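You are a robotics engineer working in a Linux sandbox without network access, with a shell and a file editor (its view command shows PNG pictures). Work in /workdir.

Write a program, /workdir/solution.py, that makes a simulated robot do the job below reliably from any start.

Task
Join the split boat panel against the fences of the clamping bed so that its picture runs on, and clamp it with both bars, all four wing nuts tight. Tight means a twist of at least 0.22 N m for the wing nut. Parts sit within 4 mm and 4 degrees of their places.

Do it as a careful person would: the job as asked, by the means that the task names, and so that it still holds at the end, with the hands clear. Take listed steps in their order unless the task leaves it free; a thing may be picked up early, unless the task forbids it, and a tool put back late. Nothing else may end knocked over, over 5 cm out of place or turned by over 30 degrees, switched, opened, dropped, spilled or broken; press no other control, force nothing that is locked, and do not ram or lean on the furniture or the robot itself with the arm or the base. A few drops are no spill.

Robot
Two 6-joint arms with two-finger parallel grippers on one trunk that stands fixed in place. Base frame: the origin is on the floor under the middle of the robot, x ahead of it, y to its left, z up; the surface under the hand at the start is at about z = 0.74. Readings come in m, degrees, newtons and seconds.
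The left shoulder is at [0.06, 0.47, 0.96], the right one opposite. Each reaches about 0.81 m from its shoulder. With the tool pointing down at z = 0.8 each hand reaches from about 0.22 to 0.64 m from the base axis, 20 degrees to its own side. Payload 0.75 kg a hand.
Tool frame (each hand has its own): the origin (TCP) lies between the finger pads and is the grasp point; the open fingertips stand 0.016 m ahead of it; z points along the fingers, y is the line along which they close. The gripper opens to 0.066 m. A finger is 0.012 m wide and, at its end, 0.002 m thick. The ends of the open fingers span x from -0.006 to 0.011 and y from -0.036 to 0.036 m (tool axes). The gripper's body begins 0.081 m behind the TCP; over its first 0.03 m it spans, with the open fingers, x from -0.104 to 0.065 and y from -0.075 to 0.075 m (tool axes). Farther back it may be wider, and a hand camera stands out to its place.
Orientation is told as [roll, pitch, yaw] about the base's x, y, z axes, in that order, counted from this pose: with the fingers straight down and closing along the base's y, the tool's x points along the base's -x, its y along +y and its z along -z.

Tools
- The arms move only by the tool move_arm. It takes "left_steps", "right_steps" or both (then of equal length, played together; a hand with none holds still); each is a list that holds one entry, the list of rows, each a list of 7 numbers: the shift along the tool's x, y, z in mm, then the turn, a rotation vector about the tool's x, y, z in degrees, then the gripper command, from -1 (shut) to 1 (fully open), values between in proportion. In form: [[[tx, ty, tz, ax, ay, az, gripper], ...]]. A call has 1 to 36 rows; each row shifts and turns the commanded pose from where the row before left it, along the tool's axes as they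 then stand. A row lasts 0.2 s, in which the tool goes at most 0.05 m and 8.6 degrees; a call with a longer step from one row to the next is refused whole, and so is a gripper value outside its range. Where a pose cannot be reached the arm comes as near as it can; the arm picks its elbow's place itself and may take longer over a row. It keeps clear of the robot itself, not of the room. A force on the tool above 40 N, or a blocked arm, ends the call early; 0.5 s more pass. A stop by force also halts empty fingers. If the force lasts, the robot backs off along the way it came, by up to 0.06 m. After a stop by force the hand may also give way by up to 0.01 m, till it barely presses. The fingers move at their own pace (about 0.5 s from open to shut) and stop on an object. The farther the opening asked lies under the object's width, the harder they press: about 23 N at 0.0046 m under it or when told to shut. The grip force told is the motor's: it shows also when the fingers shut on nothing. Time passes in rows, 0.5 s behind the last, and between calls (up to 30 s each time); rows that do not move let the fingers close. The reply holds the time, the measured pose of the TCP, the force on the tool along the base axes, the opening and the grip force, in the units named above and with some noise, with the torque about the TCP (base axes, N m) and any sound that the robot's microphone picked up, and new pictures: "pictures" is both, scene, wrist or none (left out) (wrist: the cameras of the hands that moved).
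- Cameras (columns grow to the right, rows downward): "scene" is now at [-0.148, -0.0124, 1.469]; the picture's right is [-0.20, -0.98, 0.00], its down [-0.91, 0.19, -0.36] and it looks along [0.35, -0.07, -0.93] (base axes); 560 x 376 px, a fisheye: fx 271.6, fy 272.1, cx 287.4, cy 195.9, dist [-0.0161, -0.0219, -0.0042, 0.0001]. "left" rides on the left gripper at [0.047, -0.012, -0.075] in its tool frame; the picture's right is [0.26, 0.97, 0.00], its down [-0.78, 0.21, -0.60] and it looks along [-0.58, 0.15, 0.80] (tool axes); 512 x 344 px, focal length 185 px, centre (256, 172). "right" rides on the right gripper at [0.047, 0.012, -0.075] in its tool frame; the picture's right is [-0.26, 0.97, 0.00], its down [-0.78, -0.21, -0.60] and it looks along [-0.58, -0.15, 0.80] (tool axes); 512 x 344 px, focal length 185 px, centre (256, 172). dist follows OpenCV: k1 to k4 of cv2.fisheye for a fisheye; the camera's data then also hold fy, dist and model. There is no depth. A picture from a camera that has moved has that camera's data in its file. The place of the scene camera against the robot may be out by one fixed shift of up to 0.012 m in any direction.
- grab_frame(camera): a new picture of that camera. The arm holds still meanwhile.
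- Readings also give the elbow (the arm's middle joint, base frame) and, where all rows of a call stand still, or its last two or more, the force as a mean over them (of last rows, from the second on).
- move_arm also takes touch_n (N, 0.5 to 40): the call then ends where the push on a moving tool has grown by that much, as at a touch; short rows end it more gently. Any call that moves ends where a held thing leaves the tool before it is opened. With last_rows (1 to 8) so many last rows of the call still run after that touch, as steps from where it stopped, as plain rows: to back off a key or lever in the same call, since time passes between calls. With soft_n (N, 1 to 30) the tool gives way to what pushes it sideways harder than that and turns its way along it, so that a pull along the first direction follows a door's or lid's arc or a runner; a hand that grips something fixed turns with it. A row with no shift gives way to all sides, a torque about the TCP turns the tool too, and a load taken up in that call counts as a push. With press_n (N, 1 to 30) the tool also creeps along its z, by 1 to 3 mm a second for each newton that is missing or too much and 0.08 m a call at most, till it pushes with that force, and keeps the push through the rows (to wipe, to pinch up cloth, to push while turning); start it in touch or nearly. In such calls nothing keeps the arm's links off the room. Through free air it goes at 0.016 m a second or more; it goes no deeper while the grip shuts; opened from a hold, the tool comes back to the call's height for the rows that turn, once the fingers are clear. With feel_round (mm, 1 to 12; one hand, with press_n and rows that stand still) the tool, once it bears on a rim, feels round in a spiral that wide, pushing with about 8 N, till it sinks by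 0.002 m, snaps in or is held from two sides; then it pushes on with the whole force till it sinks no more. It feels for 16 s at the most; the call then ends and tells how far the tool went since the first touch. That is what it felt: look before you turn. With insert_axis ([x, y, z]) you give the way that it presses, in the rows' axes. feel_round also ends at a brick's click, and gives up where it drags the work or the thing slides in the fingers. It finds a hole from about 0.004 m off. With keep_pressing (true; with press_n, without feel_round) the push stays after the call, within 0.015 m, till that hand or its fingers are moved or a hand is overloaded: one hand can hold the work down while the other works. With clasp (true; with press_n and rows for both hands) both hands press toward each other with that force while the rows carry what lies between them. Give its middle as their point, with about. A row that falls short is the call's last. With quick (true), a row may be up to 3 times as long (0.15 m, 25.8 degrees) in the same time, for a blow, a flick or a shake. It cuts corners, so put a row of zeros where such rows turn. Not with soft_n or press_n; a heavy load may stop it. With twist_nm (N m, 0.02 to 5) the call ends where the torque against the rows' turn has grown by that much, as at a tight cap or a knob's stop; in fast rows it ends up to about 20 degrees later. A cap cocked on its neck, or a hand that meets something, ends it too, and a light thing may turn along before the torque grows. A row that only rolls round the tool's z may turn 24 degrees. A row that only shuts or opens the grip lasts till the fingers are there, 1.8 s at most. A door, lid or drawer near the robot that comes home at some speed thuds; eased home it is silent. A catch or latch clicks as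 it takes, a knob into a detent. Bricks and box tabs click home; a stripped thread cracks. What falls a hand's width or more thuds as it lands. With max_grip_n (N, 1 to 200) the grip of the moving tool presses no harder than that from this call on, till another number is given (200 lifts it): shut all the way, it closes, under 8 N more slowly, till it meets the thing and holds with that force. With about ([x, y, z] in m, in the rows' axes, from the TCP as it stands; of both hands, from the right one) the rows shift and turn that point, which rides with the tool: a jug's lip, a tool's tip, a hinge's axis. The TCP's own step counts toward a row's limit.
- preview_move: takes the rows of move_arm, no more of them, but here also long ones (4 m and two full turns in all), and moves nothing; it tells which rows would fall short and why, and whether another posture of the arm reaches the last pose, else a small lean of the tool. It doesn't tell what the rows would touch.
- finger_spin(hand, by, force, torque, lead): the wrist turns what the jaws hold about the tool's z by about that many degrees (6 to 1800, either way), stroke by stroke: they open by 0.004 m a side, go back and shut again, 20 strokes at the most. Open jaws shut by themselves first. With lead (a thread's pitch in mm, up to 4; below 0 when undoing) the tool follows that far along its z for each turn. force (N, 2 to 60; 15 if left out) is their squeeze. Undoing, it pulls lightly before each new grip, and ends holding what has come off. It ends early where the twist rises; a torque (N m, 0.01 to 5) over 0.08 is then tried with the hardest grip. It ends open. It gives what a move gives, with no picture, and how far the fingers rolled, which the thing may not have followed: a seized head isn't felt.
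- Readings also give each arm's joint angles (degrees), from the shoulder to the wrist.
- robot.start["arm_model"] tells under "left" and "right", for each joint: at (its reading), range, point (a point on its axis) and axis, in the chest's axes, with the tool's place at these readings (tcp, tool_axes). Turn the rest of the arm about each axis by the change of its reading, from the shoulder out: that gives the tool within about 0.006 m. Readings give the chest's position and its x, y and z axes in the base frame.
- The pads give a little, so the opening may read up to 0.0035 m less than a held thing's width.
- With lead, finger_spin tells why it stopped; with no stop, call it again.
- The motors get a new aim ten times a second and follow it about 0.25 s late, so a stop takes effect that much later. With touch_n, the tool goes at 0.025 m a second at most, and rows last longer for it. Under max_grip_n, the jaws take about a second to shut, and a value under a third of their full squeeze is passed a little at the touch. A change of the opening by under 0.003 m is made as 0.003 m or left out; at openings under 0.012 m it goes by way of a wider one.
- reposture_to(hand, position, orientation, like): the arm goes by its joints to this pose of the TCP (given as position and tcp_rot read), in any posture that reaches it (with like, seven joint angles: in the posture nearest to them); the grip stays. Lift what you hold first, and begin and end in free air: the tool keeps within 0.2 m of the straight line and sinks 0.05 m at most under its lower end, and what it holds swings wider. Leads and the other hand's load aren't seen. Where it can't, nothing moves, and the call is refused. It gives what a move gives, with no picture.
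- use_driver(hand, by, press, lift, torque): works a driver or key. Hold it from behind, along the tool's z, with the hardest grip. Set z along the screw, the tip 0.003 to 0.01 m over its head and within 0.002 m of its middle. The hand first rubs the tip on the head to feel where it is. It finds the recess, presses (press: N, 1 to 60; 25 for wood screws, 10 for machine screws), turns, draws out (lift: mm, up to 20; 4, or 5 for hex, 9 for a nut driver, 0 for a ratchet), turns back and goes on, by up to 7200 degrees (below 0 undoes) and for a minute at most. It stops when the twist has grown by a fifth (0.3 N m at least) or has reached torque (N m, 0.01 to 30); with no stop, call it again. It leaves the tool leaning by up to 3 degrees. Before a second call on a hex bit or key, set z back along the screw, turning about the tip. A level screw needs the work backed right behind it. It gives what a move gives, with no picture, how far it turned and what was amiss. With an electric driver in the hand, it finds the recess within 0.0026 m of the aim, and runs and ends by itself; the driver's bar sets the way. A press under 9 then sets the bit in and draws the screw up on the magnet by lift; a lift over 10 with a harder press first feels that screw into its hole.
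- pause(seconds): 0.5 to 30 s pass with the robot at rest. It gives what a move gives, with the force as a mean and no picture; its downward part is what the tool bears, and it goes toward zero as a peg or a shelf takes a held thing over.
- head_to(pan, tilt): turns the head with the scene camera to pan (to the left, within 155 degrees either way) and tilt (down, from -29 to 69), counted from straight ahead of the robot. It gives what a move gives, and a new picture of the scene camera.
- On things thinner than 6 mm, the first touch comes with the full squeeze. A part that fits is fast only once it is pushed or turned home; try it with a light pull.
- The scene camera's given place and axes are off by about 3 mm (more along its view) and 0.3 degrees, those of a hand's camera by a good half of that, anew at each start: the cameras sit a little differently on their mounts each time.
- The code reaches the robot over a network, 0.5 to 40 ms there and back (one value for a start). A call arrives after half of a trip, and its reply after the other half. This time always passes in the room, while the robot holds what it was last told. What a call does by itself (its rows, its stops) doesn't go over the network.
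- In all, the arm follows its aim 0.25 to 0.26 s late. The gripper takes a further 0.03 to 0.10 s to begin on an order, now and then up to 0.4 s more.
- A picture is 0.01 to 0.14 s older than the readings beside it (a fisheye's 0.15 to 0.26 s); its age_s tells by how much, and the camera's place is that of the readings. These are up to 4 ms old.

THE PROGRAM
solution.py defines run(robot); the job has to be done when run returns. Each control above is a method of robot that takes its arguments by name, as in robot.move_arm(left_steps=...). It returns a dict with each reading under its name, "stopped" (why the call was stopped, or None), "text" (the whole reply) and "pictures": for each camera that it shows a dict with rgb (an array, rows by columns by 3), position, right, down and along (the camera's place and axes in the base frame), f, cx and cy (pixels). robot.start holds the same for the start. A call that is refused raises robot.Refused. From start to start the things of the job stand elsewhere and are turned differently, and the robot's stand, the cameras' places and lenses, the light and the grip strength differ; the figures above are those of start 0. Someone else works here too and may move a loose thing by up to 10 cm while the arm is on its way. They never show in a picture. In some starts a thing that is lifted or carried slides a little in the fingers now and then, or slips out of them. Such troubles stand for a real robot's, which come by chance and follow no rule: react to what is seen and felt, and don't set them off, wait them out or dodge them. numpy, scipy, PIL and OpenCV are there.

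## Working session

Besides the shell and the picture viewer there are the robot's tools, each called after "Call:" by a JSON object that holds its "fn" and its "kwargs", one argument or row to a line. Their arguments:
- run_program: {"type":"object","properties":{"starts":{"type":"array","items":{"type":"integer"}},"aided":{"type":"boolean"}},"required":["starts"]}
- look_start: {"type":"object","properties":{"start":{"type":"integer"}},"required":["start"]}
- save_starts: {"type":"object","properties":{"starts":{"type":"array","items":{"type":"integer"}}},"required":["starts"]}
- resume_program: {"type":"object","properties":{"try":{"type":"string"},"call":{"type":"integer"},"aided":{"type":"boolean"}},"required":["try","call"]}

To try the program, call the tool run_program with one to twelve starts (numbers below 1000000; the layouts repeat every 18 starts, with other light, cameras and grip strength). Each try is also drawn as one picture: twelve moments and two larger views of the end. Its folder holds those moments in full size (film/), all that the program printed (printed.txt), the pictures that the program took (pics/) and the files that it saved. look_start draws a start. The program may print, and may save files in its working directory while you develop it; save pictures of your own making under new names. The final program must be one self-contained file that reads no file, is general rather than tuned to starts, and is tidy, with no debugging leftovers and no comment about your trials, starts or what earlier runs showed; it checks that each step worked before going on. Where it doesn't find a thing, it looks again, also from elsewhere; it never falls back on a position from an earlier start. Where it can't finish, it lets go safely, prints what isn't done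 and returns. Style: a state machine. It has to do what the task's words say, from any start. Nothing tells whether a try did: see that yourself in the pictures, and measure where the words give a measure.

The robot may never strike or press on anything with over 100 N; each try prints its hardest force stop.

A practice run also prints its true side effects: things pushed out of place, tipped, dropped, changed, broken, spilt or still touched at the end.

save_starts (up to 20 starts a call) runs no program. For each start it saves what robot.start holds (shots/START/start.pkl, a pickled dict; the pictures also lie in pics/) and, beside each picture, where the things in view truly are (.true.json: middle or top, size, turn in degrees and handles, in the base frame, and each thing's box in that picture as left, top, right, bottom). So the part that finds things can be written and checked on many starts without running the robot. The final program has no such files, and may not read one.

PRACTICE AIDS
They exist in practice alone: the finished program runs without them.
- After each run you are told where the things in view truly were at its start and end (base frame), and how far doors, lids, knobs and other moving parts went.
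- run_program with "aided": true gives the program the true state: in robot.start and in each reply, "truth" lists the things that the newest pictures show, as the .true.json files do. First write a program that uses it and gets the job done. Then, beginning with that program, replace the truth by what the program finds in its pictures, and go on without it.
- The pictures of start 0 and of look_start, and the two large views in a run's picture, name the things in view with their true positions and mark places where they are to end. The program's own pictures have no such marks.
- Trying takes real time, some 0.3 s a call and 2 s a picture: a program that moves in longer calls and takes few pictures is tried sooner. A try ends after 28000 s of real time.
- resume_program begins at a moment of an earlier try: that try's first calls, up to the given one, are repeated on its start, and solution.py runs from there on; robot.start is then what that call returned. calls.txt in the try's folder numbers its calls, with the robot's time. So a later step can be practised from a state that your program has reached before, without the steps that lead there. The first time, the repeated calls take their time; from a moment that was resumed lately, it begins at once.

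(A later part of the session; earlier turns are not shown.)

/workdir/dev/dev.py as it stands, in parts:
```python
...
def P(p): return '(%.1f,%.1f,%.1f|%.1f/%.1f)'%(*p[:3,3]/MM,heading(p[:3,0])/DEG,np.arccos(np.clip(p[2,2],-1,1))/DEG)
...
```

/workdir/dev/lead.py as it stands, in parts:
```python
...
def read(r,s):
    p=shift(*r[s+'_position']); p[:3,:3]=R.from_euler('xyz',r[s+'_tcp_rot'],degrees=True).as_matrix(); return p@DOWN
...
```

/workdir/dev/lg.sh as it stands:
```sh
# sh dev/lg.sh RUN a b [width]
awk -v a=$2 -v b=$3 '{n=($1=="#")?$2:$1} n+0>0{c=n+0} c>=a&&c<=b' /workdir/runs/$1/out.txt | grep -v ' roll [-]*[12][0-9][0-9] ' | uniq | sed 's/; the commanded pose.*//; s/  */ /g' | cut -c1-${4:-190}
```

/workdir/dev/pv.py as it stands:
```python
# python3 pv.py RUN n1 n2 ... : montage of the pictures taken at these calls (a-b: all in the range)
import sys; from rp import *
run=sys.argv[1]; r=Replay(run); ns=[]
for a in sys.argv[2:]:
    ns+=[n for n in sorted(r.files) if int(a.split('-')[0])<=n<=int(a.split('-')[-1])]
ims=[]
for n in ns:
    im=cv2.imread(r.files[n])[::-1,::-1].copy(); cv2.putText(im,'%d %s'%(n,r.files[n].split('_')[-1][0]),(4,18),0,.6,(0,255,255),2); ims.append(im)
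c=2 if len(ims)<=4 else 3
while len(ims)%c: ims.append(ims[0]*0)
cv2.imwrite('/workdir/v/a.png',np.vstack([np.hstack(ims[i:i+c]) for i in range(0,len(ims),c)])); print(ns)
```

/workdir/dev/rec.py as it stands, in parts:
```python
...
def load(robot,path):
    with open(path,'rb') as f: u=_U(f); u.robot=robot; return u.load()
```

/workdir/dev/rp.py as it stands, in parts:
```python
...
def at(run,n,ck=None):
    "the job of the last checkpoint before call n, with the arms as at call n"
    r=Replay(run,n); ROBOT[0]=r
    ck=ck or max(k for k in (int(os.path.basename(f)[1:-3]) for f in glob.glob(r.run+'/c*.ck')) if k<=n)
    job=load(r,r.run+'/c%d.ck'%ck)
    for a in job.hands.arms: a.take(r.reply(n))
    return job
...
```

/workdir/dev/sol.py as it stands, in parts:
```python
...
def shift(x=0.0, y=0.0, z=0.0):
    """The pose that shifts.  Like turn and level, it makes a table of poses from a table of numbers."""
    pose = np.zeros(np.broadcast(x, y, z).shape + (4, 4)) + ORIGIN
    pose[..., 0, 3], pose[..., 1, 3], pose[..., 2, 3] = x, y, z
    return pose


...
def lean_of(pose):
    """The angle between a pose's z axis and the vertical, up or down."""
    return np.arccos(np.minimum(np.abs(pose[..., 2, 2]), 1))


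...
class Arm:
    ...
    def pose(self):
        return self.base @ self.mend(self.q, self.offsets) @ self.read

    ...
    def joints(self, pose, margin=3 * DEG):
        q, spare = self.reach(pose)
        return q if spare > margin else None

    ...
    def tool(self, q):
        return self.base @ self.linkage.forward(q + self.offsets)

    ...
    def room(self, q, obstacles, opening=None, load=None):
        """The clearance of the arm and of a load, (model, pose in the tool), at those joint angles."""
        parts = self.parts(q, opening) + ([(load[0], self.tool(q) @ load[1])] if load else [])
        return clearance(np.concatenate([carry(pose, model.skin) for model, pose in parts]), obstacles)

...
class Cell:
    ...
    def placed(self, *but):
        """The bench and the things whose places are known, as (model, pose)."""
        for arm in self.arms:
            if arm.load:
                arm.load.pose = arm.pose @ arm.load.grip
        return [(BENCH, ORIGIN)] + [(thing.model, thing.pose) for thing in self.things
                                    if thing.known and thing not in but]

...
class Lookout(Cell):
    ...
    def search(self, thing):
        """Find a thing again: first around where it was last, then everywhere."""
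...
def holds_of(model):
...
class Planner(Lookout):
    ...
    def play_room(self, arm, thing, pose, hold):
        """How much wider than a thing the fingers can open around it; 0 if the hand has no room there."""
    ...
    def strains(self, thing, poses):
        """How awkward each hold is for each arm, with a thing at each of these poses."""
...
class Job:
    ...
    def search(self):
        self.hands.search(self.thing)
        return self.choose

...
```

```bash
cd /workdir; for d in runs/031_*; do echo "== $d"; grep 'plan wing nut.* inf' $d/out.txt | awk '{print $1,$6}' | uniq -f1 | head -8 | tr '\n' ' '; echo; done; python3 - <<'E'
import re
L=open('/workdir/layouts.txt').read().split('--- ')[1:]
for l in L:
    n=l.split()[0]; bed=eval(re.search(r'clamping bed\s+(\[.*?\])',l).group(1))
    out=[]
    for m in re.finditer(r'wing nut\s+(\[.*?\]) (\S+) (\d+)',l):
        p=eval(m.group(1)); out.append('(%d,%d,%d|%d/%s)'%(round((p[0]-bed[0])*1e3),round((p[1]-bed[1])*1e3),round((p[2]-.752)*1e3),float(m.group(2)),m.group(3)))
    bars=['(%d,%d)'%tuple(round((a-b)*1e3) for a,b in zip(eval(m.group(1))[:2],bed)) for m in re.finditer(r'clamping bar\s+(\[.*?\])',l)]
    print(n,bed[:2],*out,'bars',*bars)
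E
```

```text
== runs/031_start54
300 (-36.0,415.1,-3.0|-86.7/90.1) 573 (-6.9,415.9,-3.8|-92.2/90.1) 579 (-7.8,416.5,-4.4|-92.4/90.1) 585 (-6.5,415.5,-4.2|-92.4/89.2) 591 (-7.0,416.7,-5.0|-91.7/91.1) 597 (-7.1,415.6,-3.5|-92.3/90.2) 603 (-7.1,416.2,-4.4|-92.6/90.7) 609 (-7.3,415.6,-3.6|-92.3/89.3) 
== runs/031_start55
539 (9.1,324.6,12.1|59.5/118.0) 545 (8.7,325.0,12.0|59.6/118.9) 551 (9.3,324.7,12.1|59.4/119.2) 557 (8.9,324.5,12.3|59.7/119.1) 563 (8.8,324.3,12.2|59.4/119.2) 
== runs/031_start57

== runs/031_start58

== runs/031_start59
395 (102.4,-384.2,9.4|-150.9/86.1) 675 (-82.6,-329.7,7.0|-60.3/87.7) 
== runs/031_start61
348 (-98.6,402.4,7.8|132.1/89.6) 348 (94.7,365.7,8.3|-116.0/101.7) 
== runs/031_start62

== runs/031_start63
402 (78.6,414.0,-3.5|-121.2/92.0) 402 (236.5,422.5,-3.0|-0.6/95.1) 408 (69.8,414.4,-3.2|-137.9/90.5) 408 (236.5,422.5,-3.0|-0.6/95.1) 408 (69.8,414.4,-3.2|-137.9/90.5) 411 (69.9,414.0,-3.2|-137.8/90.5) 411 (236.5,422.3,-3.0|-0.5/95.1) 416 (69.6,413.9,-3.3|-138.1/89.5) 
== runs/031_start65

== runs/031_start66
288 (-55.5,341.5,7.5|-108.1/91.9) 294 (103.5,357.9,8.7|-54.7/90.5) 298 (-55.5,339.6,6.3|72.6/88.2) 298 (103.5,357.9,8.7|-54.7/90.5) 298 (-55.5,339.6,6.3|72.6/88.2) 301 (103.5,357.9,8.7|-54.7/90.5) 323 (-81.5,328.5,7.0|90.4/92.6) 323 (103.5,357.9,8.7|-54.7/90.5) 
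== runs/031_start68

== runs/031_start69
241 (5.8,406.2,7.2|-170.8/135.8) 
0 [0.473, 0.055] (-52,-394,9|8/90) (-48,414,-3|-86/90) (20,-384,9|-166/90) (121,371,9|48/90) bars (-155,-160) (-155,160)
1 [0.473, 0.005] (-137,-335,9|-153/90) (-16,381,9|77/90) (70,385,9|-70/90) bars (-163,-139) (-155,160)
2 [0.473, 0.055] (-76,407,0|1/73) (-60,-365,12|-90/0) (0,-373,9|123/90) bars (-172,276) (-155,-160)
3 [0.523, -0.045] (-132,-392,9|23/90) (-68,384,9|-100/90) (4,363,9|57/90) (60,-353,9|-63/90) bars (-209,209) (-155,-160)
4 [0.423, -0.045] (-126,409,-2|-39/87) (-94,-418,-5|-20/126) (60,366,9|44/90) (81,-346,9|51/90) bars (-185,216) (-155,-160)
5 [0.523, -0.145] (-130,343,9|129/90) (-82,-361,9|-177/90) (68,384,9|-5/90) (107,-393,9|28/90) bars (-155,-160) (-155,160)
6 [0.523, -0.045] (-93,-407,-2|-157/86) (-55,409,-2|-12/89) (8,-395,9|-123/90) (48,424,-4|111/118) bars (-190,204) (-155,-160)
7 [0.523, 0.005] (-107,394,9|-48/90) (-92,-384,9|111/90) (104,354,9|106/90) (134,-376,-2|-149/89) bars (-209,156) (-155,-160)
8 [0.523, -0.045] (-117,-316,9|30/90) (81,362,9|150/90) bars (-177,-203) (-169,135)
9 [0.623, -0.095] (-4,-357,9|36/90) bars (-165,137) (-155,-160)
10 [0.523, -0.045] (-96,360,9|-15/90) (-43,-366,9|4/90) (71,385,9|75/90) (119,-349,9|174/90) bars (-192,201) (-155,-160)
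11 [0.573, 0.005] (-31,376,9|115/90) (-25,-369,9|-38/90) (40,384,9|138/90) bars (-176,135) (-155,-160)
12 [0.473, -0.095] (-42,337,9|72/90) (-22,-407,-2|158/87) (59,-382,9|-128/90) (116,365,9|126/90) bars (-206,-219) (-155,160)
13 [0.523, -0.145] (-78,-413,-3|-85/90) (-24,364,9|-108/90) (94,369,9|-106/90) bars (-155,-160) (-155,160)
14 [0.523, -0.045] (-108,392,9|-48/90) (-60,-365,12|-90/0) (-9,-392,9|21/90) (8,383,9|101/90) bars (-209,220) (-184,-208)
15 [0.473, -0.145] (-72,363,9|-31/90) (-61,-390,9|-179/90) (59,-222,9|41/90) bars (-155,-160) (-154,232)
16 [0.523, -0.095] (-113,-350,9|54/90) (-36,373,9|-157/90) (23,424,-3|-35/90) bars (-206,-140) (-155,160)
17 [0.523, -0.145] (-116,376,9|55/90) (-34,-348,9|-104/90) (92,417,-4|147/118) bars (-196,186) (-155,-160)
```

```bash
cd /workdir; sed -n 96,106p src/20_things.py; sh dev/lg.sh 031_start54 566 582 150; cd dev; python3 pv.py 031_start54 568-574
```

```text
    return Model(solids, spacing=2)


def make_board():
    solids = [Solid(slab(box(-180, 120, -400, 400), -BOARD_DROP, 0), BOARD_GREY, (55, 48, 40))]
    for x, y in itertools.product((-1, 1), repeat=2):
        solids += [Solid(slab(box(110.5 * x, 121 * x, 111.5 * y, 146.3 * y), 0, 7), BLOCK_WOOD, BLOCK_SIDE),
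                   Solid(slab(box(86 * x, 110.5 * x, 135.5 * y, 146.3 * y), 0, 7), BLOCK_WOOD, BLOCK_SIDE)]
    return Model(solids, spacing=2)


 569 963 bench moved (1.0,-1.7,0.2|-1.4/0.3) s0.77 n301 now [439.1 66.06] [0.439, 0.058, 0.786]
 573 969 identify win(-6.9,415.9,-3.8|-92.2/90.1)
 573 969 plan wing nut (-6.9,415.9,-3.8|-92.2/90.1) inf 
Trouble: neither arm can bring the wing nut to its place.
 573 969 recover s0.29 n62
 575 976 bench moved (-0.6,-0.3,-0.3|-0.2/0.2) s0.84 n303 now [438.48 65.72] [0.439, 0.058, 0.786]
 579 988 identify win(-7.8,416.5,-4.4|-92.4/90.1)
 579 988 plan wing nut (-7.8,416.5,-4.4|-92.4/90.1) inf 
Trouble: neither arm can bring the wing nut to its place.
 579 988 recover s0.42 n86
 581 993 bench moved (0.2,0.4,-0.1|0.2/0.2) s0.71 n198 now [438.66 66.17] [0.439, 0.058, 0.786]
[569, 571, 573]
```

View /workdir/v/a.png

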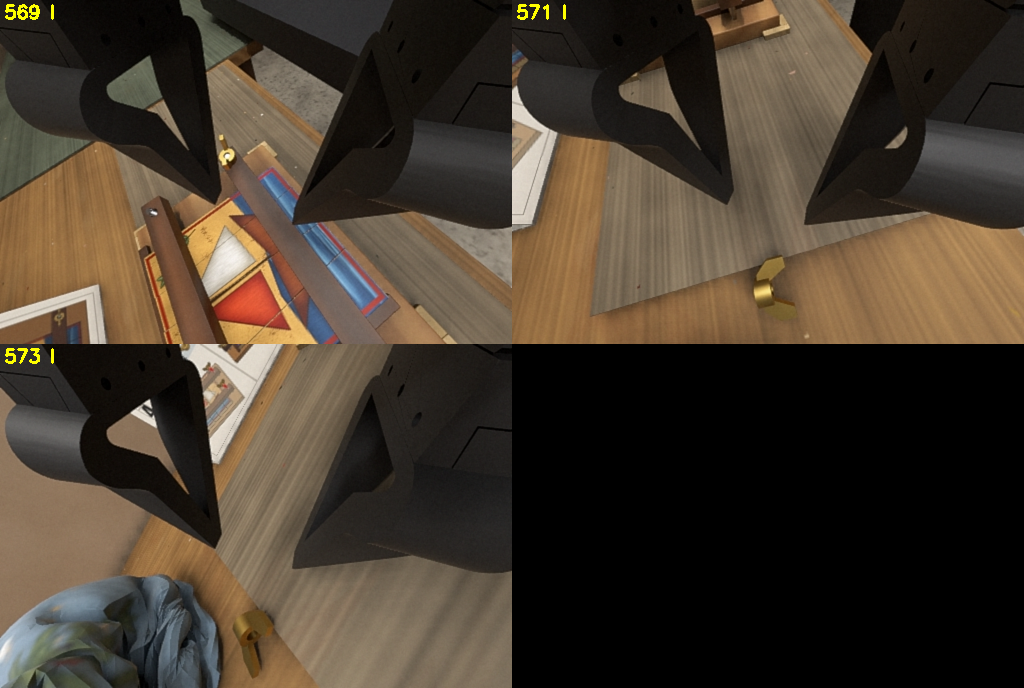

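```bash
cd /workdir/dev; cat > why.py <<'E'
from rp import *
import io,contextlib,collections
np.set_printoptions(precision=2,suppress=True,linewidth=200)
def why(job,nut):
    H=job.hands; holds=holds_of(NUT); st=H.strains(nut,[nut.pose])[:,0]
    print(P(nut.pose),'x axis',nut.pose[:3,0],'bed',H.bed_distance)
    for a,h in np.argwhere(np.isfinite(st)):
        arm,hold=H.arms[a],holds[h]; tool=nut.pose@hold.pose
        way=[arm.joints(tool@shift(z=-b)) for b in (0,APPROACH/3,APPROACH)]
        if any(q is None for q in way): print('  unreachable approach'); continue
        op=hold.width+7*MM
        print('  ',arm.side[0],'w%d lean %d strain %.1f'%(hold.width/MM,lean_of(tool)/DEG,st[a,h]),{n:round(min(arm.room(q,o,op) for q in way)/MM,1) for n,o in dict(bench=H.placed(nut),table=[(TABLE,ORIGIN)],sur=[(SURROUNDS,ORIGIN)],own=[(NUT,nut.pose)]).items()},H.play_room(arm,nut,nut.pose,hold))
if __name__=='__main__':
  for run,n,xy in (('031_start54',573,(-7,416)),('031_start55',545,(9,325)),('031_start66',298,(-55,340)),('031_start66',298,(103,358)),('031_start63',408,(70,414)),('031_start69',241,(6,406))):
    job=at(run,n); nut=min((x for x in job.nuts if x.pose is not None),key=lambda x:np.linalg.norm(x.pose[:2,3]/MM-xy)); print(run,end=' '); why(job,nut)
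E
python3 why.py
```

```text
031_start54 (-6.9,415.9,-3.8|-92.2/90.1) x axis [-0.04 -0.94  0.35] bed 0.43909837765909066
   l w42 lean 52 strain 2.1 {'bench': np.float64(-1.5), 'table': np.float64(-6.6), 'sur': np.float64(-57.5), 'own': np.float64(3.5)} 0
   l w42 lean 44 strain 1.0 {'bench': np.float64(-1.5), 'table': np.float64(-6.6), 'sur': np.float64(-58.3), 'own': np.float64(3.5)} 0
   l w42 lean 44 strain 1.6 {'bench': np.float64(-1.5), 'table': np.float64(-6.6), 'sur': np.float64(-58.4), 'own': np.float64(3.5)} 0
   l w42 lean 35 strain 0.7 {'bench': np.float64(-1.2), 'table': np.float64(-6.3), 'sur': np.float64(-59.3), 'own': np.float64(3.5)} 0
   l w42 lean 35 strain 1.1 {'bench': np.float64(-1.2), 'table': np.float64(-6.3), 'sur': np.float64(-58.9), 'own': np.float64(3.5)} 0
   l w42 lean 28 strain 0.4 {'bench': np.float64(-0.8), 'table': np.float64(-5.9), 'sur': np.float64(-59.3), 'own': np.float64(3.5)} 0
   l w42 lean 28 strain 0.8 {'bench': np.float64(-0.8), 'table': np.float64(-5.9), 'sur': np.float64(-60.0), 'own': np.float64(3.5)} 0
   l w42 lean 22 strain 0.3 {'bench': np.float64(-0.2), 'table': np.float64(-5.3), 'sur': np.float64(-59.8), 'own': np.float64(3.5)} 0
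   l w42 lean 22 strain 0.6 {'bench': np.float64(-0.2), 'table': np.float64(-5.3), 'sur': np.float64(-59.8), 'own': np.float64(3.5)} 0
   l w42 lean 20 strain 0.4 {'bench': np.float64(0.5), 'table': np.float64(-4.6), 'sur': np.float64(-59.4), 'own': np.float64(3.5)} 0
   l w42 lean 20 strain 0.5 {'bench': np.float64(0.5), 'table': np.float64(-4.6), 'sur': np.float64(-59.3), 'own': np.float64(3.5)} 0
   l w42 lean 22 strain 0.6 {'bench': np.float64(-0.2), 'table': np.float64(-5.3), 'sur': np.float64(-59.6), 'own': np.float64(3.5)} 0
   l w42 lean 22 strain 0.6 {'bench': np.float64(-0.2), 'table': np.float64(-5.3), 'sur': np.float64(-59.6), 'own': np.float64(3.5)} 0
   l w42 lean 28 strain 1.1 {'bench': np.float64(-0.8), 'table': np.float64(-5.9), 'sur': np.float64(-58.9), 'own': np.float64(3.5)} 0
   l w42 lean 28 strain 1.0 {'bench': np.float64(-0.8), 'table': np.float64(-5.9), 'sur': np.float64(-57.7), 'own': np.float64(3.5)} 0
   l w42 lean 35 strain 2.0 {'bench': np.float64(-1.2), 'table': np.float64(-6.3), 'sur': np.float64(-48.8), 'own': np.float64(3.5)} 0
   l w42 lean 35 strain 1.7 {'bench': np.float64(-1.2), 'table': np.float64(-6.3), 'sur': np.float64(-43.1), 'own': np.float64(3.5)} 0
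   l w42 lean 44 strain 2.9 {'bench': np.float64(-1.5), 'table': np.float64(-6.6), 'sur': np.float64(-34.6), 'own': np.float64(3.5)} 0
   l w42 lean 44 strain 2.5 {'bench': np.float64(-1.5), 'table': np.float64(-6.6), 'sur': np.float64(-33.7), 'own': np.float64(3.5)} 0
   l w42 lean 53 strain 3.8 {'bench': np.float64(-1.5), 'table': np.float64(-6.6), 'sur': np.float64(-31.9), 'own': np.float64(3.5)} 0
   l w11 lean 19 strain 0.3 {'bench': np.float64(2.0), 'table': np.float64(2.3), 'sur': np.float64(2.3), 'own': np.float64(-1.5)} 0
   l w11 lean 19 strain 0.6 {'bench': np.float64(5.4), 'table': np.float64(2.3), 'sur': np.float64(-0.5), 'own': np.float64(0.8)} 0
   l w11 lean 9 strain 0.1 {'bench': np.float64(4.3), 'table': np.float64(3.0), 'sur': np.float64(-3.8), 'own': np.float64(-1.0)} 0
   l w11 lean 9 strain 0.3 {'bench': np.float64(6.8), 'table': np.float64(3.0), 'sur': np.float64(-14.0), 'own': np.float64(0.9)} 0
   l w11 lean 0 strain 0.1 {'bench': np.float64(6.3), 'table': np.float64(3.7), 'sur': np.float64(-20.4), 'own': np.float64(-0.3)} 0
   l w11 lean 0 strain 0.1 {'bench': np.float64(8.5), 'table': np.float64(3.7), 'sur': np.float64(-27.6), 'own': np.float64(1.2)} 0
   l w11 lean 10 strain 0.3 {'bench': np.float64(7.6), 'table': np.float64(2.9), 'sur': np.float64(-35.8), 'own': np.float64(1.5)} 0
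   l w11 lean 10 strain 0.1 {'bench': np.float64(10.1), 'table': np.float64(2.9), 'sur': np.float64(-48.1), 'own': np.float64(1.9)} 0
   l w11 lean 20 strain 0.6 {'bench': np.float64(8.9), 'table': np.float64(2.3), 'sur': np.float64(-53.3), 'own': np.float64(1.7)} 0
   l w11 lean 20 strain 0.3 {'bench': np.float64(9.5), 'table': np.float64(2.3), 'sur': np.float64(-70.9), 'own': np.float64(1.7)} 0
   l w11 lean 30 strain 1.0 {'bench': np.float64(9.2), 'table': np.float64(1.8), 'sur': np.float64(-68.3), 'own': np.float64(1.9)} 0
   l w11 lean 30 strain 0.6 {'bench': np.float64(9.2), 'table': np.float64(1.8), 'sur': np.float64(-70.7), 'own': np.float64(1.5)} 0
   l w11 lean 40 strain 1.5 {'bench': np.float64(9.1), 'table': np.float64(1.6), 'sur': np.float64(-70.7), 'own': np.float64(1.2)} 0
   l w11 lean 40 strain 1.0 {'bench': np.float64(9.1), 'table': np.float64(1.6), 'sur': np.float64(-70.9), 'own': np.float64(-0.3)} 0
   l w11 lean 50 strain 2.1 {'bench': np.float64(9.1), 'table': np.float64(1.5), 'sur': np.float64(-70.8), 'own': np.float64(0.9)} 0
031_start55 (8.7,325.0,12.0|59.6/118.9) x axis [ 0.51  0.86 -0.01] bed 0.46885453919720727
   l w42 lean 21 strain 0.5 {'bench': np.float64(-2.8), 'table': np.float64(9.2), 'sur': np.float64(9.2), 'own': np.float64(3.5)} 0
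   l w42 lean 21 strain 0.7 {'bench': np.float64(-2.8), 'table': np.float64(9.2), 'sur': np.float64(9.2), 'own': np.float64(3.5)} 0
   l w42 lean 11 strain 0.5 {'bench': np.float64(-2.2), 'table': np.float64(9.8), 'sur': np.float64(9.8), 'own': np.float64(3.5)} 0
   l w42 lean 11 strain 0.2 {'bench': np.float64(-2.2), 'table': np.float64(9.8), 'sur': np.float64(9.8), 'own': np.float64(3.5)} 0
   l w42 lean 1 strain 0.1 {'bench': np.float64(-1.4), 'table': np.float64(10.6), 'sur': np.float64(10.6), 'own': np.float64(3.5)} 0
   l w42 lean 8 strain 0.1 {'bench': np.float64(-2.0), 'table': np.float64(10.0), 'sur': np.float64(10.0), 'own': np.float64(3.5)} 0
   l w42 lean 18 strain 0.2 {'bench': np.float64(-2.7), 'table': np.float64(9.3), 'sur': np.float64(8.0), 'own': np.float64(3.5)} 0
   l w42 lean 28 strain 0.4 {'bench': np.float64(-3.2), 'table': np.float64(8.8), 'sur': np.float64(-14.1), 'own': np.float64(3.5)} 0
  unreachable approach
  unreachable approach
   l w11 lean 40 strain 1.0 {'bench': np.float64(-0.6), 'table': np.float64(11.4), 'sur': np.float64(1.7), 'own': np.float64(-1.0)} 0
   l w11 lean 40 strain 1.3 {'bench': np.float64(-0.6), 'table': np.float64(11.4), 'sur': np.float64(6.1), 'own': np.float64(0.9)} 0
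   l w11 lean 34 strain 0.8 {'bench': np.float64(-0.2), 'table': np.float64(11.8), 'sur': np.float64(6.4), 'own': np.float64(-0.3)} 0
   l w11 lean 34 strain 0.9 {'bench': np.float64(-0.2), 'table': np.float64(11.8), 'sur': np.float64(8.0), 'own': np.float64(1.2)} 0
   l w11 lean 30 strain 0.7 {'bench': np.float64(0.3), 'table': np.float64(12.3), 'sur': np.float64(8.8), 'own': np.float64(1.5)} 0
   l w11 lean 30 strain 0.7 {'bench': np.float64(0.3), 'table': np.float64(12.3), 'sur': np.float64(12.3), 'own': np.float64(1.9)} 0
   l w11 lean 28 strain 0.7 {'bench': np.float64(1.0), 'table': np.float64(13.0), 'sur': np.float64(13.0), 'own': np.float64(1.7)} 0
   l w11 lean 28 strain 0.6 {'bench': np.float64(1.0), 'table': np.float64(13.0), 'sur': np.float64(13.0), 'own': np.float64(1.7)} 0
   l w11 lean 30 strain 0.8 {'bench': np.float64(0.4), 'table': np.float64(12.4), 'sur': np.float64(12.4), 'own': np.float64(1.9)} 0
   l w11 lean 30 strain 0.6 {'bench': np.float64(0.4), 'table': np.float64(12.4), 'sur': np.float64(12.4), 'own': np.float64(1.5)} 0
   l w11 lean 34 strain 1.0 {'bench': np.float64(-0.2), 'table': np.float64(11.8), 'sur': np.float64(11.8), 'own': np.float64(1.2)} 0
   l w11 lean 34 strain 0.7 {'bench': np.float64(-0.2), 'table': np.float64(11.8), 'sur': np.float64(11.8), 'own': np.float64(-0.3)} 0
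   l w11 lean 40 strain 1.4 {'bench': np.float64(-0.6), 'table': np.float64(11.4), 'sur': np.float64(11.4), 'own': np.float64(0.9)} 0
   l w11 lean 40 strain 0.9 {'bench': np.float64(-0.6), 'table': np.float64(11.4), 'sur': np.float64(11.4), 'own': np.float64(-1.0)} 0
   l w11 lean 47 strain 1.8 {'bench': np.float64(-0.8), 'table': np.float64(11.2), 'sur': np.float64(11.2), 'own': np.float64(0.8)} 0
   l w11 lean 47 strain 1.3 {'bench': np.float64(-0.8), 'table': np.float64(11.2), 'sur': np.float64(11.2), 'own': np.float64(-1.5)} 0
031_start66 (-55.5,339.6,6.3|72.6/88.2) x axis [0.3  0.95 0.04] bed 0.4741679330543167
   l w42 lean 51 strain 4.0 {'bench': np.float64(-0.9), 'table': np.float64(11.1), 'sur': np.float64(11.1), 'own': np.float64(3.5)} 0
   l w42 lean 41 strain 2.5 {'bench': np.float64(-0.8), 'table': np.float64(11.2), 'sur': np.float64(11.2), 'own': np.float64(3.5)} 0
   l w42 lean 41 strain 3.0 {'bench': np.float64(-0.8), 'table': np.float64(11.2), 'sur': np.float64(11.2), 'own': np.float64(3.5)} 0
   l w42 lean 21 strain 0.6 {'bench': np.float64(-0.2), 'table': np.float64(11.8), 'sur': np.float64(11.8), 'own': np.float64(3.5)} 0
   l w42 lean 21 strain 0.8 {'bench': np.float64(-0.2), 'table': np.float64(11.8), 'sur': np.float64(11.8), 'own': np.float64(3.5)} 0
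   l w42 lean 11 strain 0.2 {'bench': np.float64(0.4), 'table': np.float64(12.4), 'sur': np.float64(12.4), 'own': np.float64(3.5)} 0
   l w42 lean 11 strain 0.3 {'bench': np.float64(0.4), 'table': np.float64(12.4), 'sur': np.float64(12.4), 'own': np.float64(3.5)} 0
   l w42 lean 2 strain 0.2 {'bench': np.float64(1.2), 'table': np.float64(13.2), 'sur': np.float64(13.2), 'own': np.float64(3.5)} 0
   l w42 lean 2 strain 0.1 {'bench': np.float64(1.2), 'table': np.float64(13.2), 'sur': np.float64(13.2), 'own': np.float64(3.5)} 0
   l w42 lean 8 strain 0.5 {'bench': np.float64(0.7), 'table': np.float64(12.7), 'sur': np.float64(12.7), 'own': np.float64(3.5)} 0
   l w42 lean 8 strain 0.1 {'bench': np.float64(0.7), 'table': np.float64(12.7), 'sur': np.float64(12.7), 'own': np.float64(3.5)} 0
   l w42 lean 18 strain 0.9 {'bench': np.float64(0.0), 'table': np.float64(12.0), 'sur': np.float64(12.0), 'own': np.float64(3.5)} 0
   l w42 lean 18 strain 0.2 {'bench': np.float64(0.0), 'table': np.float64(12.0), 'sur': np.float64(12.0), 'own': np.float64(3.5)} 0
   l w42 lean 28 strain 1.3 {'bench': np.float64(-0.5), 'table': np.float64(11.5), 'sur': np.float64(11.5), 'own': np.float64(3.5)} 0
   l w42 lean 28 strain 0.4 {'bench': np.float64(-0.5), 'table': np.float64(11.5), 'sur': np.float64(11.5), 'own': np.float64(3.5)} 0
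   l w42 lean 38 strain 1.7 {'bench': np.float64(-0.8), 'table': np.float64(11.2), 'sur': np.float64(11.2), 'own': np.float64(3.5)} 0
  unreachable approach
   l w11 lean 37 strain 0.9 {'bench': np.float64(-0.5), 'table': np.float64(11.5), 'sur': np.float64(-59.3), 'own': np.float64(-1.5)} 0
   l w11 lean 37 strain 1.4 {'bench': np.float64(-0.5), 'table': np.float64(11.5), 'sur': np.float64(-23.4), 'own': np.float64(0.8)} 0
   l w11 lean 27 strain 0.5 {'bench': np.float64(-0.2), 'table': np.float64(11.8), 'sur': np.float64(-35.6), 'own': np.float64(-1.0)} 0
   l w11 lean 27 strain 0.9 {'bench': np.float64(-0.2), 'table': np.float64(11.8), 'sur': np.float64(-3.1), 'own': np.float64(0.9)} 0
   l w11 lean 17 strain 0.2 {'bench': np.float64(0.3), 'table': np.float64(12.3), 'sur': np.float64(-16.4), 'own': np.float64(-0.3)} 0
   l w11 lean 17 strain 0.5 {'bench': np.float64(0.3), 'table': np.float64(12.3), 'sur': np.float64(12.3), 'own': np.float64(1.2)} 0
   l w11 lean 7 strain 0.1 {'bench': np.float64(1.0), 'table': np.float64(13.0), 'sur': np.float64(2.6), 'own': np.float64(1.5)} 0
   l w11 lean 7 strain 0.2 {'bench': np.float64(1.0), 'table': np.float64(13.0), 'sur': np.float64(13.0), 'own': np.float64(1.9)} 0
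   l w11 lean 2 strain 0.1 {'bench': np.float64(1.5), 'table': np.float64(13.5), 'sur': np.float64(13.5), 'own': np.float64(1.7)} 0
   l w11 lean 2 strain 0.1 {'bench': np.float64(1.5), 'table': np.float64(13.5), 'sur': np.float64(13.5), 'own': np.float64(1.7)} 0
   l w11 lean 12 strain 0.3 {'bench': np.float64(0.7), 'table': np.float64(12.7), 'sur': np.float64(12.7), 'own': np.float64(1.9)} 0
   l w11 lean 12 strain 0.1 {'bench': np.float64(0.7), 'table': np.float64(12.7), 'sur': np.float64(12.7), 'own': np.float64(1.5)} 0
   l w11 lean 22 strain 0.6 {'bench': np.float64(0.1), 'table': np.float64(12.1), 'sur': np.float64(12.1), 'own': np.float64(1.2)} 0
   l w11 lean 22 strain 0.3 {'bench': np.float64(0.1), 'table': np.float64(12.1), 'sur': np.float64(12.1), 'own': np.float64(-0.3)} 0
   l w11 lean 32 strain 1.1 {'bench': np.float64(-0.3), 'table': np.float64(11.7), 'sur': np.float64(11.7), 'own': np.float64(0.9)} 0
   l w11 lean 32 strain 0.6 {'bench': np.float64(-0.3), 'table': np.float64(11.7), 'sur': np.float64(11.7), 'own': np.float64(-1.0)} 0
   l w11 lean 42 strain 1.6 {'bench': np.float64(-0.5), 'table': np.float64(11.5), 'sur': np.float64(11.5), 'own': np.float64(0.8)} 0
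   l w11 lean 42 strain 1.0 {'bench': np.float64(-0.5), 'table': np.float64(11.5), 'sur': np.float64(11.5), 'own': np.float64(-1.5)} 0
031_start66 (103.5,357.9,8.7|-54.7/90.5) x axis [ 0.58 -0.82  0.01] bed 0.4741679330543167
   l w42 lean 10 strain 0.7 {'bench': np.float64(2.8), 'table': np.float64(14.8), 'sur': np.float64(2.9), 'own': np.float64(3.5)} 0
   l w42 lean 10 strain 0.6 {'bench': np.float64(2.8), 'table': np.float64(14.8), 'sur': np.float64(9.6), 'own': np.float64(3.5)} 0.02
   l w42 lean 0 strain 0.1 {'bench': np.float64(3.6), 'table': np.float64(15.6), 'sur': np.float64(10.5), 'own': np.float64(3.5)} 0.02
   l w42 lean 0 strain 0.1 {'bench': np.float64(3.6), 'table': np.float64(15.6), 'sur': np.float64(8.3), 'own': np.float64(3.5)} 0.02
   l w42 lean 9 strain 0.2 {'bench': np.float64(2.9), 'table': np.float64(14.9), 'sur': np.float64(8.5), 'own': np.float64(3.5)} 0.02
   l w42 lean 9 strain 0.1 {'bench': np.float64(2.9), 'table': np.float64(14.9), 'sur': np.float64(9.2), 'own': np.float64(3.5)} 0.02
   l w42 lean 19 strain 0.5 {'bench': np.float64(2.3), 'table': np.float64(14.3), 'sur': np.float64(12.1), 'own': np.float64(3.5)} 0.02
   l w42 lean 19 strain 0.3 {'bench': np.float64(2.3), 'table': np.float64(14.3), 'sur': np.float64(14.3), 'own': np.float64(3.5)} 0.02
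   l w42 lean 29 strain 0.9 {'bench': np.float64(1.8), 'table': np.float64(13.8), 'sur': np.float64(13.8), 'own': np.float64(3.5)} 0.02
   l w42 lean 29 strain 0.6 {'bench': np.float64(1.8), 'table': np.float64(13.8), 'sur': np.float64(13.8), 'own': np.float64(3.5)} 0.02
   l w42 lean 39 strain 1.5 {'bench': np.float64(1.5), 'table': np.float64(13.5), 'sur': np.float64(13.5), 'own': np.float64(3.5)} 0.007
   l w42 lean 39 strain 1.0 {'bench': np.float64(1.5), 'table': np.float64(13.5), 'sur': np.float64(13.5), 'own': np.float64(3.5)} 0.007
   l w42 lean 49 strain 2.2 {'bench': np.float64(1.4), 'table': np.float64(13.4), 'sur': np.float64(13.4), 'own': np.float64(3.5)} 0
  unreachable approach
   l w11 lean 9 strain 0.6 {'bench': np.float64(3.3), 'table': np.float64(15.3), 'sur': np.float64(1.3), 'own': np.float64(1.9)} 0
   l w11 lean 0 strain 0.1 {'bench': np.float64(4.0), 'table': np.float64(16.0), 'sur': np.float64(-14.2), 'own': np.float64(1.7)} 0
   l w11 lean 0 strain 0.2 {'bench': np.float64(4.0), 'table': np.float64(16.0), 'sur': np.float64(3.0), 'own': np.float64(1.7)} 0
   l w11 lean 10 strain 0.2 {'bench': np.float64(3.2), 'table': np.float64(15.2), 'sur': np.float64(1.7), 'own': np.float64(1.9)} 0
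   l w11 lean 10 strain 0.2 {'bench': np.float64(3.2), 'table': np.float64(15.2), 'sur': np.float64(-13.9), 'own': np.float64(1.5)} 0
   l w11 lean 20 strain 0.5 {'bench': np.float64(2.5), 'table': np.float64(14.5), 'sur': np.float64(1.6), 'own': np.float64(1.2)} 0.02
   l w11 lean 20 strain 0.3 {'bench': np.float64(2.5), 'table': np.float64(14.5), 'sur': np.float64(-30.2), 'own': np.float64(-0.3)} 0
   l w11 lean 30 strain 1.0 {'bench': np.float64(2.1), 'table': np.float64(14.1), 'sur': np.float64(-17.7), 'own': np.float64(0.9)} 0
   l w11 lean 30 strain 0.6 {'bench': np.float64(2.1), 'table': np.float64(14.1), 'sur': np.float64(-45.7), 'own': np.float64(-1.0)} 0
   l w11 lean 40 strain 1.7 {'bench': np.float64(1.8), 'table': np.float64(13.8), 'sur': np.float64(-36.6), 'own': np.float64(0.8)} 0
   l w11 lean 40 strain 1.3 {'bench': np.float64(1.8), 'table': np.float64(13.8), 'sur': np.float64(-66.8), 'own': np.float64(-1.5)} 0
031_start63 (69.8,414.4,-3.2|-137.9/90.5) x axis [-0.69 -0.63  0.35] bed 0.47319704926388967
   l w42 lean 22 strain 0.4 {'bench': np.float64(6.0), 'table': np.float64(-4.9), 'sur': np.float64(-42.8), 'own': np.float64(3.5)} 0
   l w42 lean 22 strain 0.6 {'bench': np.float64(6.2), 'table': np.float64(-4.9), 'sur': np.float64(-48.6), 'own': np.float64(3.5)} 0
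   l w42 lean 20 strain 0.4 {'bench': np.float64(7.0), 'table': np.float64(-4.3), 'sur': np.float64(-55.7), 'own': np.float64(3.5)} 0
   l w42 lean 20 strain 0.5 {'bench': np.float64(7.2), 'table': np.float64(-4.3), 'sur': np.float64(-60.8), 'own': np.float64(3.5)} 0
   l w42 lean 23 strain 0.5 {'bench': np.float64(7.2), 'table': np.float64(-5.0), 'sur': np.float64(-66.9), 'own': np.float64(3.5)} 0
   l w42 lean 23 strain 0.5 {'bench': np.float64(7.2), 'table': np.float64(-5.0), 'sur': np.float64(-69.5), 'own': np.float64(3.5)} 0
   l w42 lean 28 strain 0.8 {'bench': np.float64(7.1), 'table': np.float64(-5.6), 'sur': np.float64(-70.7), 'own': np.float64(3.5)} 0
   l w42 lean 28 strain 0.7 {'bench': np.float64(7.1), 'table': np.float64(-5.6), 'sur': np.float64(-70.6), 'own': np.float64(3.5)} 0
   l w42 lean 36 strain 1.3 {'bench': np.float64(7.1), 'table': np.float64(-6.0), 'sur': np.float64(-71.0), 'own': np.float64(3.5)} 0
   l w42 lean 36 strain 1.0 {'bench': np.float64(7.1), 'table': np.float64(-6.0), 'sur': np.float64(-70.9), 'own': np.float64(3.5)} 0
   l w42 lean 44 strain 1.9 {'bench': np.float64(7.3), 'table': np.float64(-6.3), 'sur': np.float64(-70.8), 'own': np.float64(3.5)} 0
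   l w42 lean 44 strain 1.6 {'bench': np.float64(7.3), 'table': np.float64(-6.3), 'sur': np.float64(-70.9), 'own': np.float64(3.5)} 0
   l w11 lean 19 strain 0.3 {'bench': np.float64(0.3), 'table': np.float64(2.8), 'sur': np.float64(-4.1), 'own': np.float64(-1.5)} 0
   l w11 lean 19 strain 0.5 {'bench': np.float64(2.0), 'table': np.float64(2.8), 'sur': np.float64(-8.7), 'own': np.float64(0.8)} 0
   l w11 lean 9 strain 0.1 {'bench': np.float64(0.7), 'table': np.float64(3.4), 'sur': np.float64(-14.8), 'own': np.float64(-1.0)} 0
   l w11 lean 9 strain 0.2 {'bench': np.float64(2.4), 'table': np.float64(3.4), 'sur': np.float64(-19.9), 'own': np.float64(0.9)} 0
   l w11 lean 0 strain 0.1 {'bench': np.float64(2.2), 'table': np.float64(4.1), 'sur': np.float64(-25.9), 'own': np.float64(-0.3)} 0
   l w11 lean 0 strain 0.1 {'bench': np.float64(3.0), 'table': np.float64(4.1), 'sur': np.float64(-31.2), 'own': np.float64(1.2)} 0
   l w11 lean 10 strain 0.3 {'bench': np.float64(3.7), 'table': np.float64(3.3), 'sur': np.float64(-36.9), 'own': np.float64(1.5)} 0
   l w11 lean 10 strain 0.1 {'bench': np.float64(3.6), 'table': np.float64(3.3), 'sur': np.float64(-48.5), 'own': np.float64(1.9)} 0
   l w11 lean 20 strain 0.6 {'bench': np.float64(4.4), 'table': np.float64(2.7), 'sur': np.float64(-48.3), 'own': np.float64(1.7)} 0
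   l w11 lean 20 strain 0.3 {'bench': np.float64(4.4), 'table': np.float64(2.7), 'sur': np.float64(-70.3), 'own': np.float64(1.7)} 0
   l w11 lean 30 strain 1.0 {'bench': np.float64(4.8), 'table': np.float64(2.3), 'sur': np.float64(-59.4), 'own': np.float64(1.9)} 0
   l w11 lean 30 strain 0.6 {'bench': np.float64(5.3), 'table': np.float64(2.3), 'sur': np.float64(-69.8), 'own': np.float64(1.5)} 0
031_start69 (5.8,406.2,7.2|-170.8/135.8) x axis [-0.99 -0.16 -0.03] bed 0.4712587972531318
   l w42 lean 4 strain 0.1 {'bench': np.float64(2.7), 'table': np.float64(0.9), 'sur': np.float64(-17.4), 'own': np.float64(3.5)} 0
   l w42 lean 4 strain 0.2 {'bench': np.float64(5.6), 'table': np.float64(0.9), 'sur': np.float64(-23.2), 'own': np.float64(3.5)} 0
   l w42 lean 5 strain 0.2 {'bench': np.float64(4.6), 'table': np.float64(0.7), 'sur': np.float64(-33.2), 'own': np.float64(3.5)} 0
   l w42 lean 5 strain 0.1 {'bench': np.float64(7.4), 'table': np.float64(0.7), 'sur': np.float64(-40.4), 'own': np.float64(3.5)} 0
   l w42 lean 15 strain 0.4 {'bench': np.float64(6.2), 'table': np.float64(0.0), 'sur': np.float64(-48.9), 'own': np.float64(3.5)} 0
   l w42 lean 15 strain 0.2 {'bench': np.float64(8.7), 'table': np.float64(0.0), 'sur': np.float64(-62.1), 'own': np.float64(3.5)} 0
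   l w42 lean 25 strain 0.9 {'bench': np.float64(7.9), 'table': np.float64(-0.5), 'sur': np.float64(-65.9), 'own': np.float64(3.5)} 0
   l w42 lean 25 strain 0.5 {'bench': np.float64(8.4), 'table': np.float64(-0.5), 'sur': np.float64(-71.0), 'own': np.float64(3.5)} 0
   l w42 lean 35 strain 1.5 {'bench': np.float64(8.1), 'table': np.float64(-0.8), 'sur': np.float64(-71.0), 'own': np.float64(3.5)} 0
   l w42 lean 35 strain 1.0 {'bench': np.float64(8.1), 'table': np.float64(-0.8), 'sur': np.float64(-70.6), 'own': np.float64(3.5)} 0
   l w42 lean 45 strain 2.2 {'bench': np.float64(8.1), 'table': np.float64(-1.0), 'sur': np.float64(-70.9), 'own': np.float64(3.5)} 0
   l w11 lean 53 strain 3.8 {'bench': np.float64(5.2), 'table': np.float64(3.5), 'sur': np.float64(-54.8), 'own': np.float64(-1.0)} 0
   l w11 lean 53 strain 3.9 {'bench': np.float64(5.2), 'table': np.float64(4.0), 'sur': np.float64(-53.6), 'own': np.float64(0.9)} 0
   l w11 lean 49 strain 2.9 {'bench': np.float64(5.5), 'table': np.float64(4.3), 'sur': np.float64(-57.8), 'own': np.float64(-0.3)} 0
   l w11 lean 49 strain 2.9 {'bench': np.float64(5.5), 'table': np.float64(4.6), 'sur': np.float64(-62.9), 'own': np.float64(1.2)} 0
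   l w11 lean 46 strain 2.3 {'bench': np.float64(6.0), 'table': np.float64(5.1), 'sur': np.float64(-68.9), 'own': np.float64(1.5)} 0
   l w11 lean 46 strain 2.2 {'bench': np.float64(6.0), 'table': np.float64(5.1), 'sur': np.float64(-70.3), 'own': np.float64(1.9)} 0
   l w11 lean 45 strain 2.0 {'bench': np.float64(6.5), 'table': np.float64(5.6), 'sur': np.float64(-69.9), 'own': np.float64(1.7)} 0
   l w11 lean 45 strain 1.8 {'bench': np.float64(6.5), 'table': np.float64(5.6), 'sur': np.float64(-70.1), 'own': np.float64(1.7)} 0
   l w11 lean 46 strain 1.9 {'bench': np.float64(6.2), 'table': np.float64(5.3), 'sur': np.float64(-70.9), 'own': np.float64(1.9)} 0
   l w11 lean 46 strain 1.6 {'bench': np.float64(6.2), 'table': np.float64(5.3), 'sur': np.float64(-70.9), 'own': np.float64(1.5)} 0
   l w11 lean 48 strain 2.0 {'bench': np.float64(5.7), 'table': np.float64(4.8), 'sur': np.float64(-70.7), 'own': np.float64(1.2)} 0
   l w11 lean 48 strain 1.6 {'bench': np.float64(5.7), 'table': np.float64(4.6), 'sur': np.float64(-70.9), 'own': np.float64(-0.3)} 0
   l w11 lean 51 strain 2.2 {'bench': np.float64(5.3), 'table': np.float64(4.3), 'sur': np.float64(-71.0), 'own': np.float64(0.9)} 0
   l w11 lean 51 strain 1.7 {'bench': np.float64(5.3), 'table': np.float64(3.8), 'sur': np.float64(-70.7), 'own': np.float64(-1.0)} 0
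```

```bash
cd /workdir; grep -h -A12 '"blue work t-shirt"' shots/0/pics/000_scene.true.json shots/0/pics/000_left.true.json | tr -d ' \n' | cut -c1-300; echo; sh dev/lg.sh 031_start66 440 520 170 | grep -v 'settle\|aimed\|register\|  roll\|plan' | head -50
```

```text
{"time_s":0.0,"things":[{"name":"sunpiece","centre":[0.474,-0.245,0.762],"size":[0.048,0.19,0.02],"yaw":92.0,"tilt":0,"foot_top_z":[0.752,0.772],"box":[303,72,332,115]},{"name":"redsailpiece","centre":[0.478,0.266,0.762],"size":[0.055,0.19,0.02],"yaw":-90.0,"tilt":0,"foot_top_z":[0.752,0.772],"box":

 444 819 dip from [ -52.98 -114.19 74.01] asked 63.0 got [ -55.44 -114.87 67.79] F [0.9 0.6 7.4] w 17.2
 445 821 guide asked (-55.4,-114.9,64.8|179.9/0.6) got (-54.3,-114.8,67.4|-179.7/0.6) F [10.6 7. -0.7] tw 0.05
 446 823 dip from [ -54.28 -114.85 67.4 ] asked 74.4 got [ -54.38 -114.84 67.46] F [10.6 7.6 -7.5] w 17.2
 447 824 dip from [ -54.38 -114.84 67.46] asked 67.4 got [ -54.38 -114.84 67.46] F [ 9.4 6.8 -7.1] w 17.2
 447 824 let go (-54.4,-114.8,67.5|-179.8/0.3)
 451 831 wings (-54.9,-114.9,67.6|-179.1/0.3) s0.89 lean 0 right TRUE (115,365,9|126/90) (-55,-115,79|-179/0) (-55,115,79|-136/0)
 # 495 stopped in row 23 (right hand): the torque grew by the amount asked
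 496 934 roll 4 -> 51.8 lead 2.4 tw 0.65 [ -53.25 -115.08 71.93] w 29.2
 497 935 roll -42 -> 13.1 lead -1.0 tw -0.04 [ -53.27 -115.22 71.95] w 27.5
 504 949 roll -71 -> 41.3 lead -1.1 tw -0.10 [ -53.15 -115.2 71.86] w 28.1
 505 950 roll 42 -> 82.0 lead 0.2 tw -0.02 [ -52.86 -115.45 72.04] w 27.7
 506 952 TURNED (-55, -115) 13
Trouble: a wing nut is no longer on its stud.
 509 958 recover s0.18 n20
 512 965 bench moved (0.1,0.1,-0.4|-0.3/0.0) s0.73 n189 now [474.8 -93.3] [0.475, -0.094, 0.786]
 519 979 identify win?
```

```bash
cd /workdir/dev; python3 pv.py 031_start66 449-452 507-520; python3 - <<'E'
import json,glob
for f in glob.glob('/workdir/shots/*/pics/*.true.json'):
    for t in json.load(open(f))['things']:
        if 'blue' in t['name']: print(f[15:18],t['centre'],t['size'],t['foot_top_z']); break
E
```

```text
[451, 509, 512, 515, 517, 519]Traceback (most recent call last):
  File "<stdin>", line 4, in <module>
KeyError: 'size'
```

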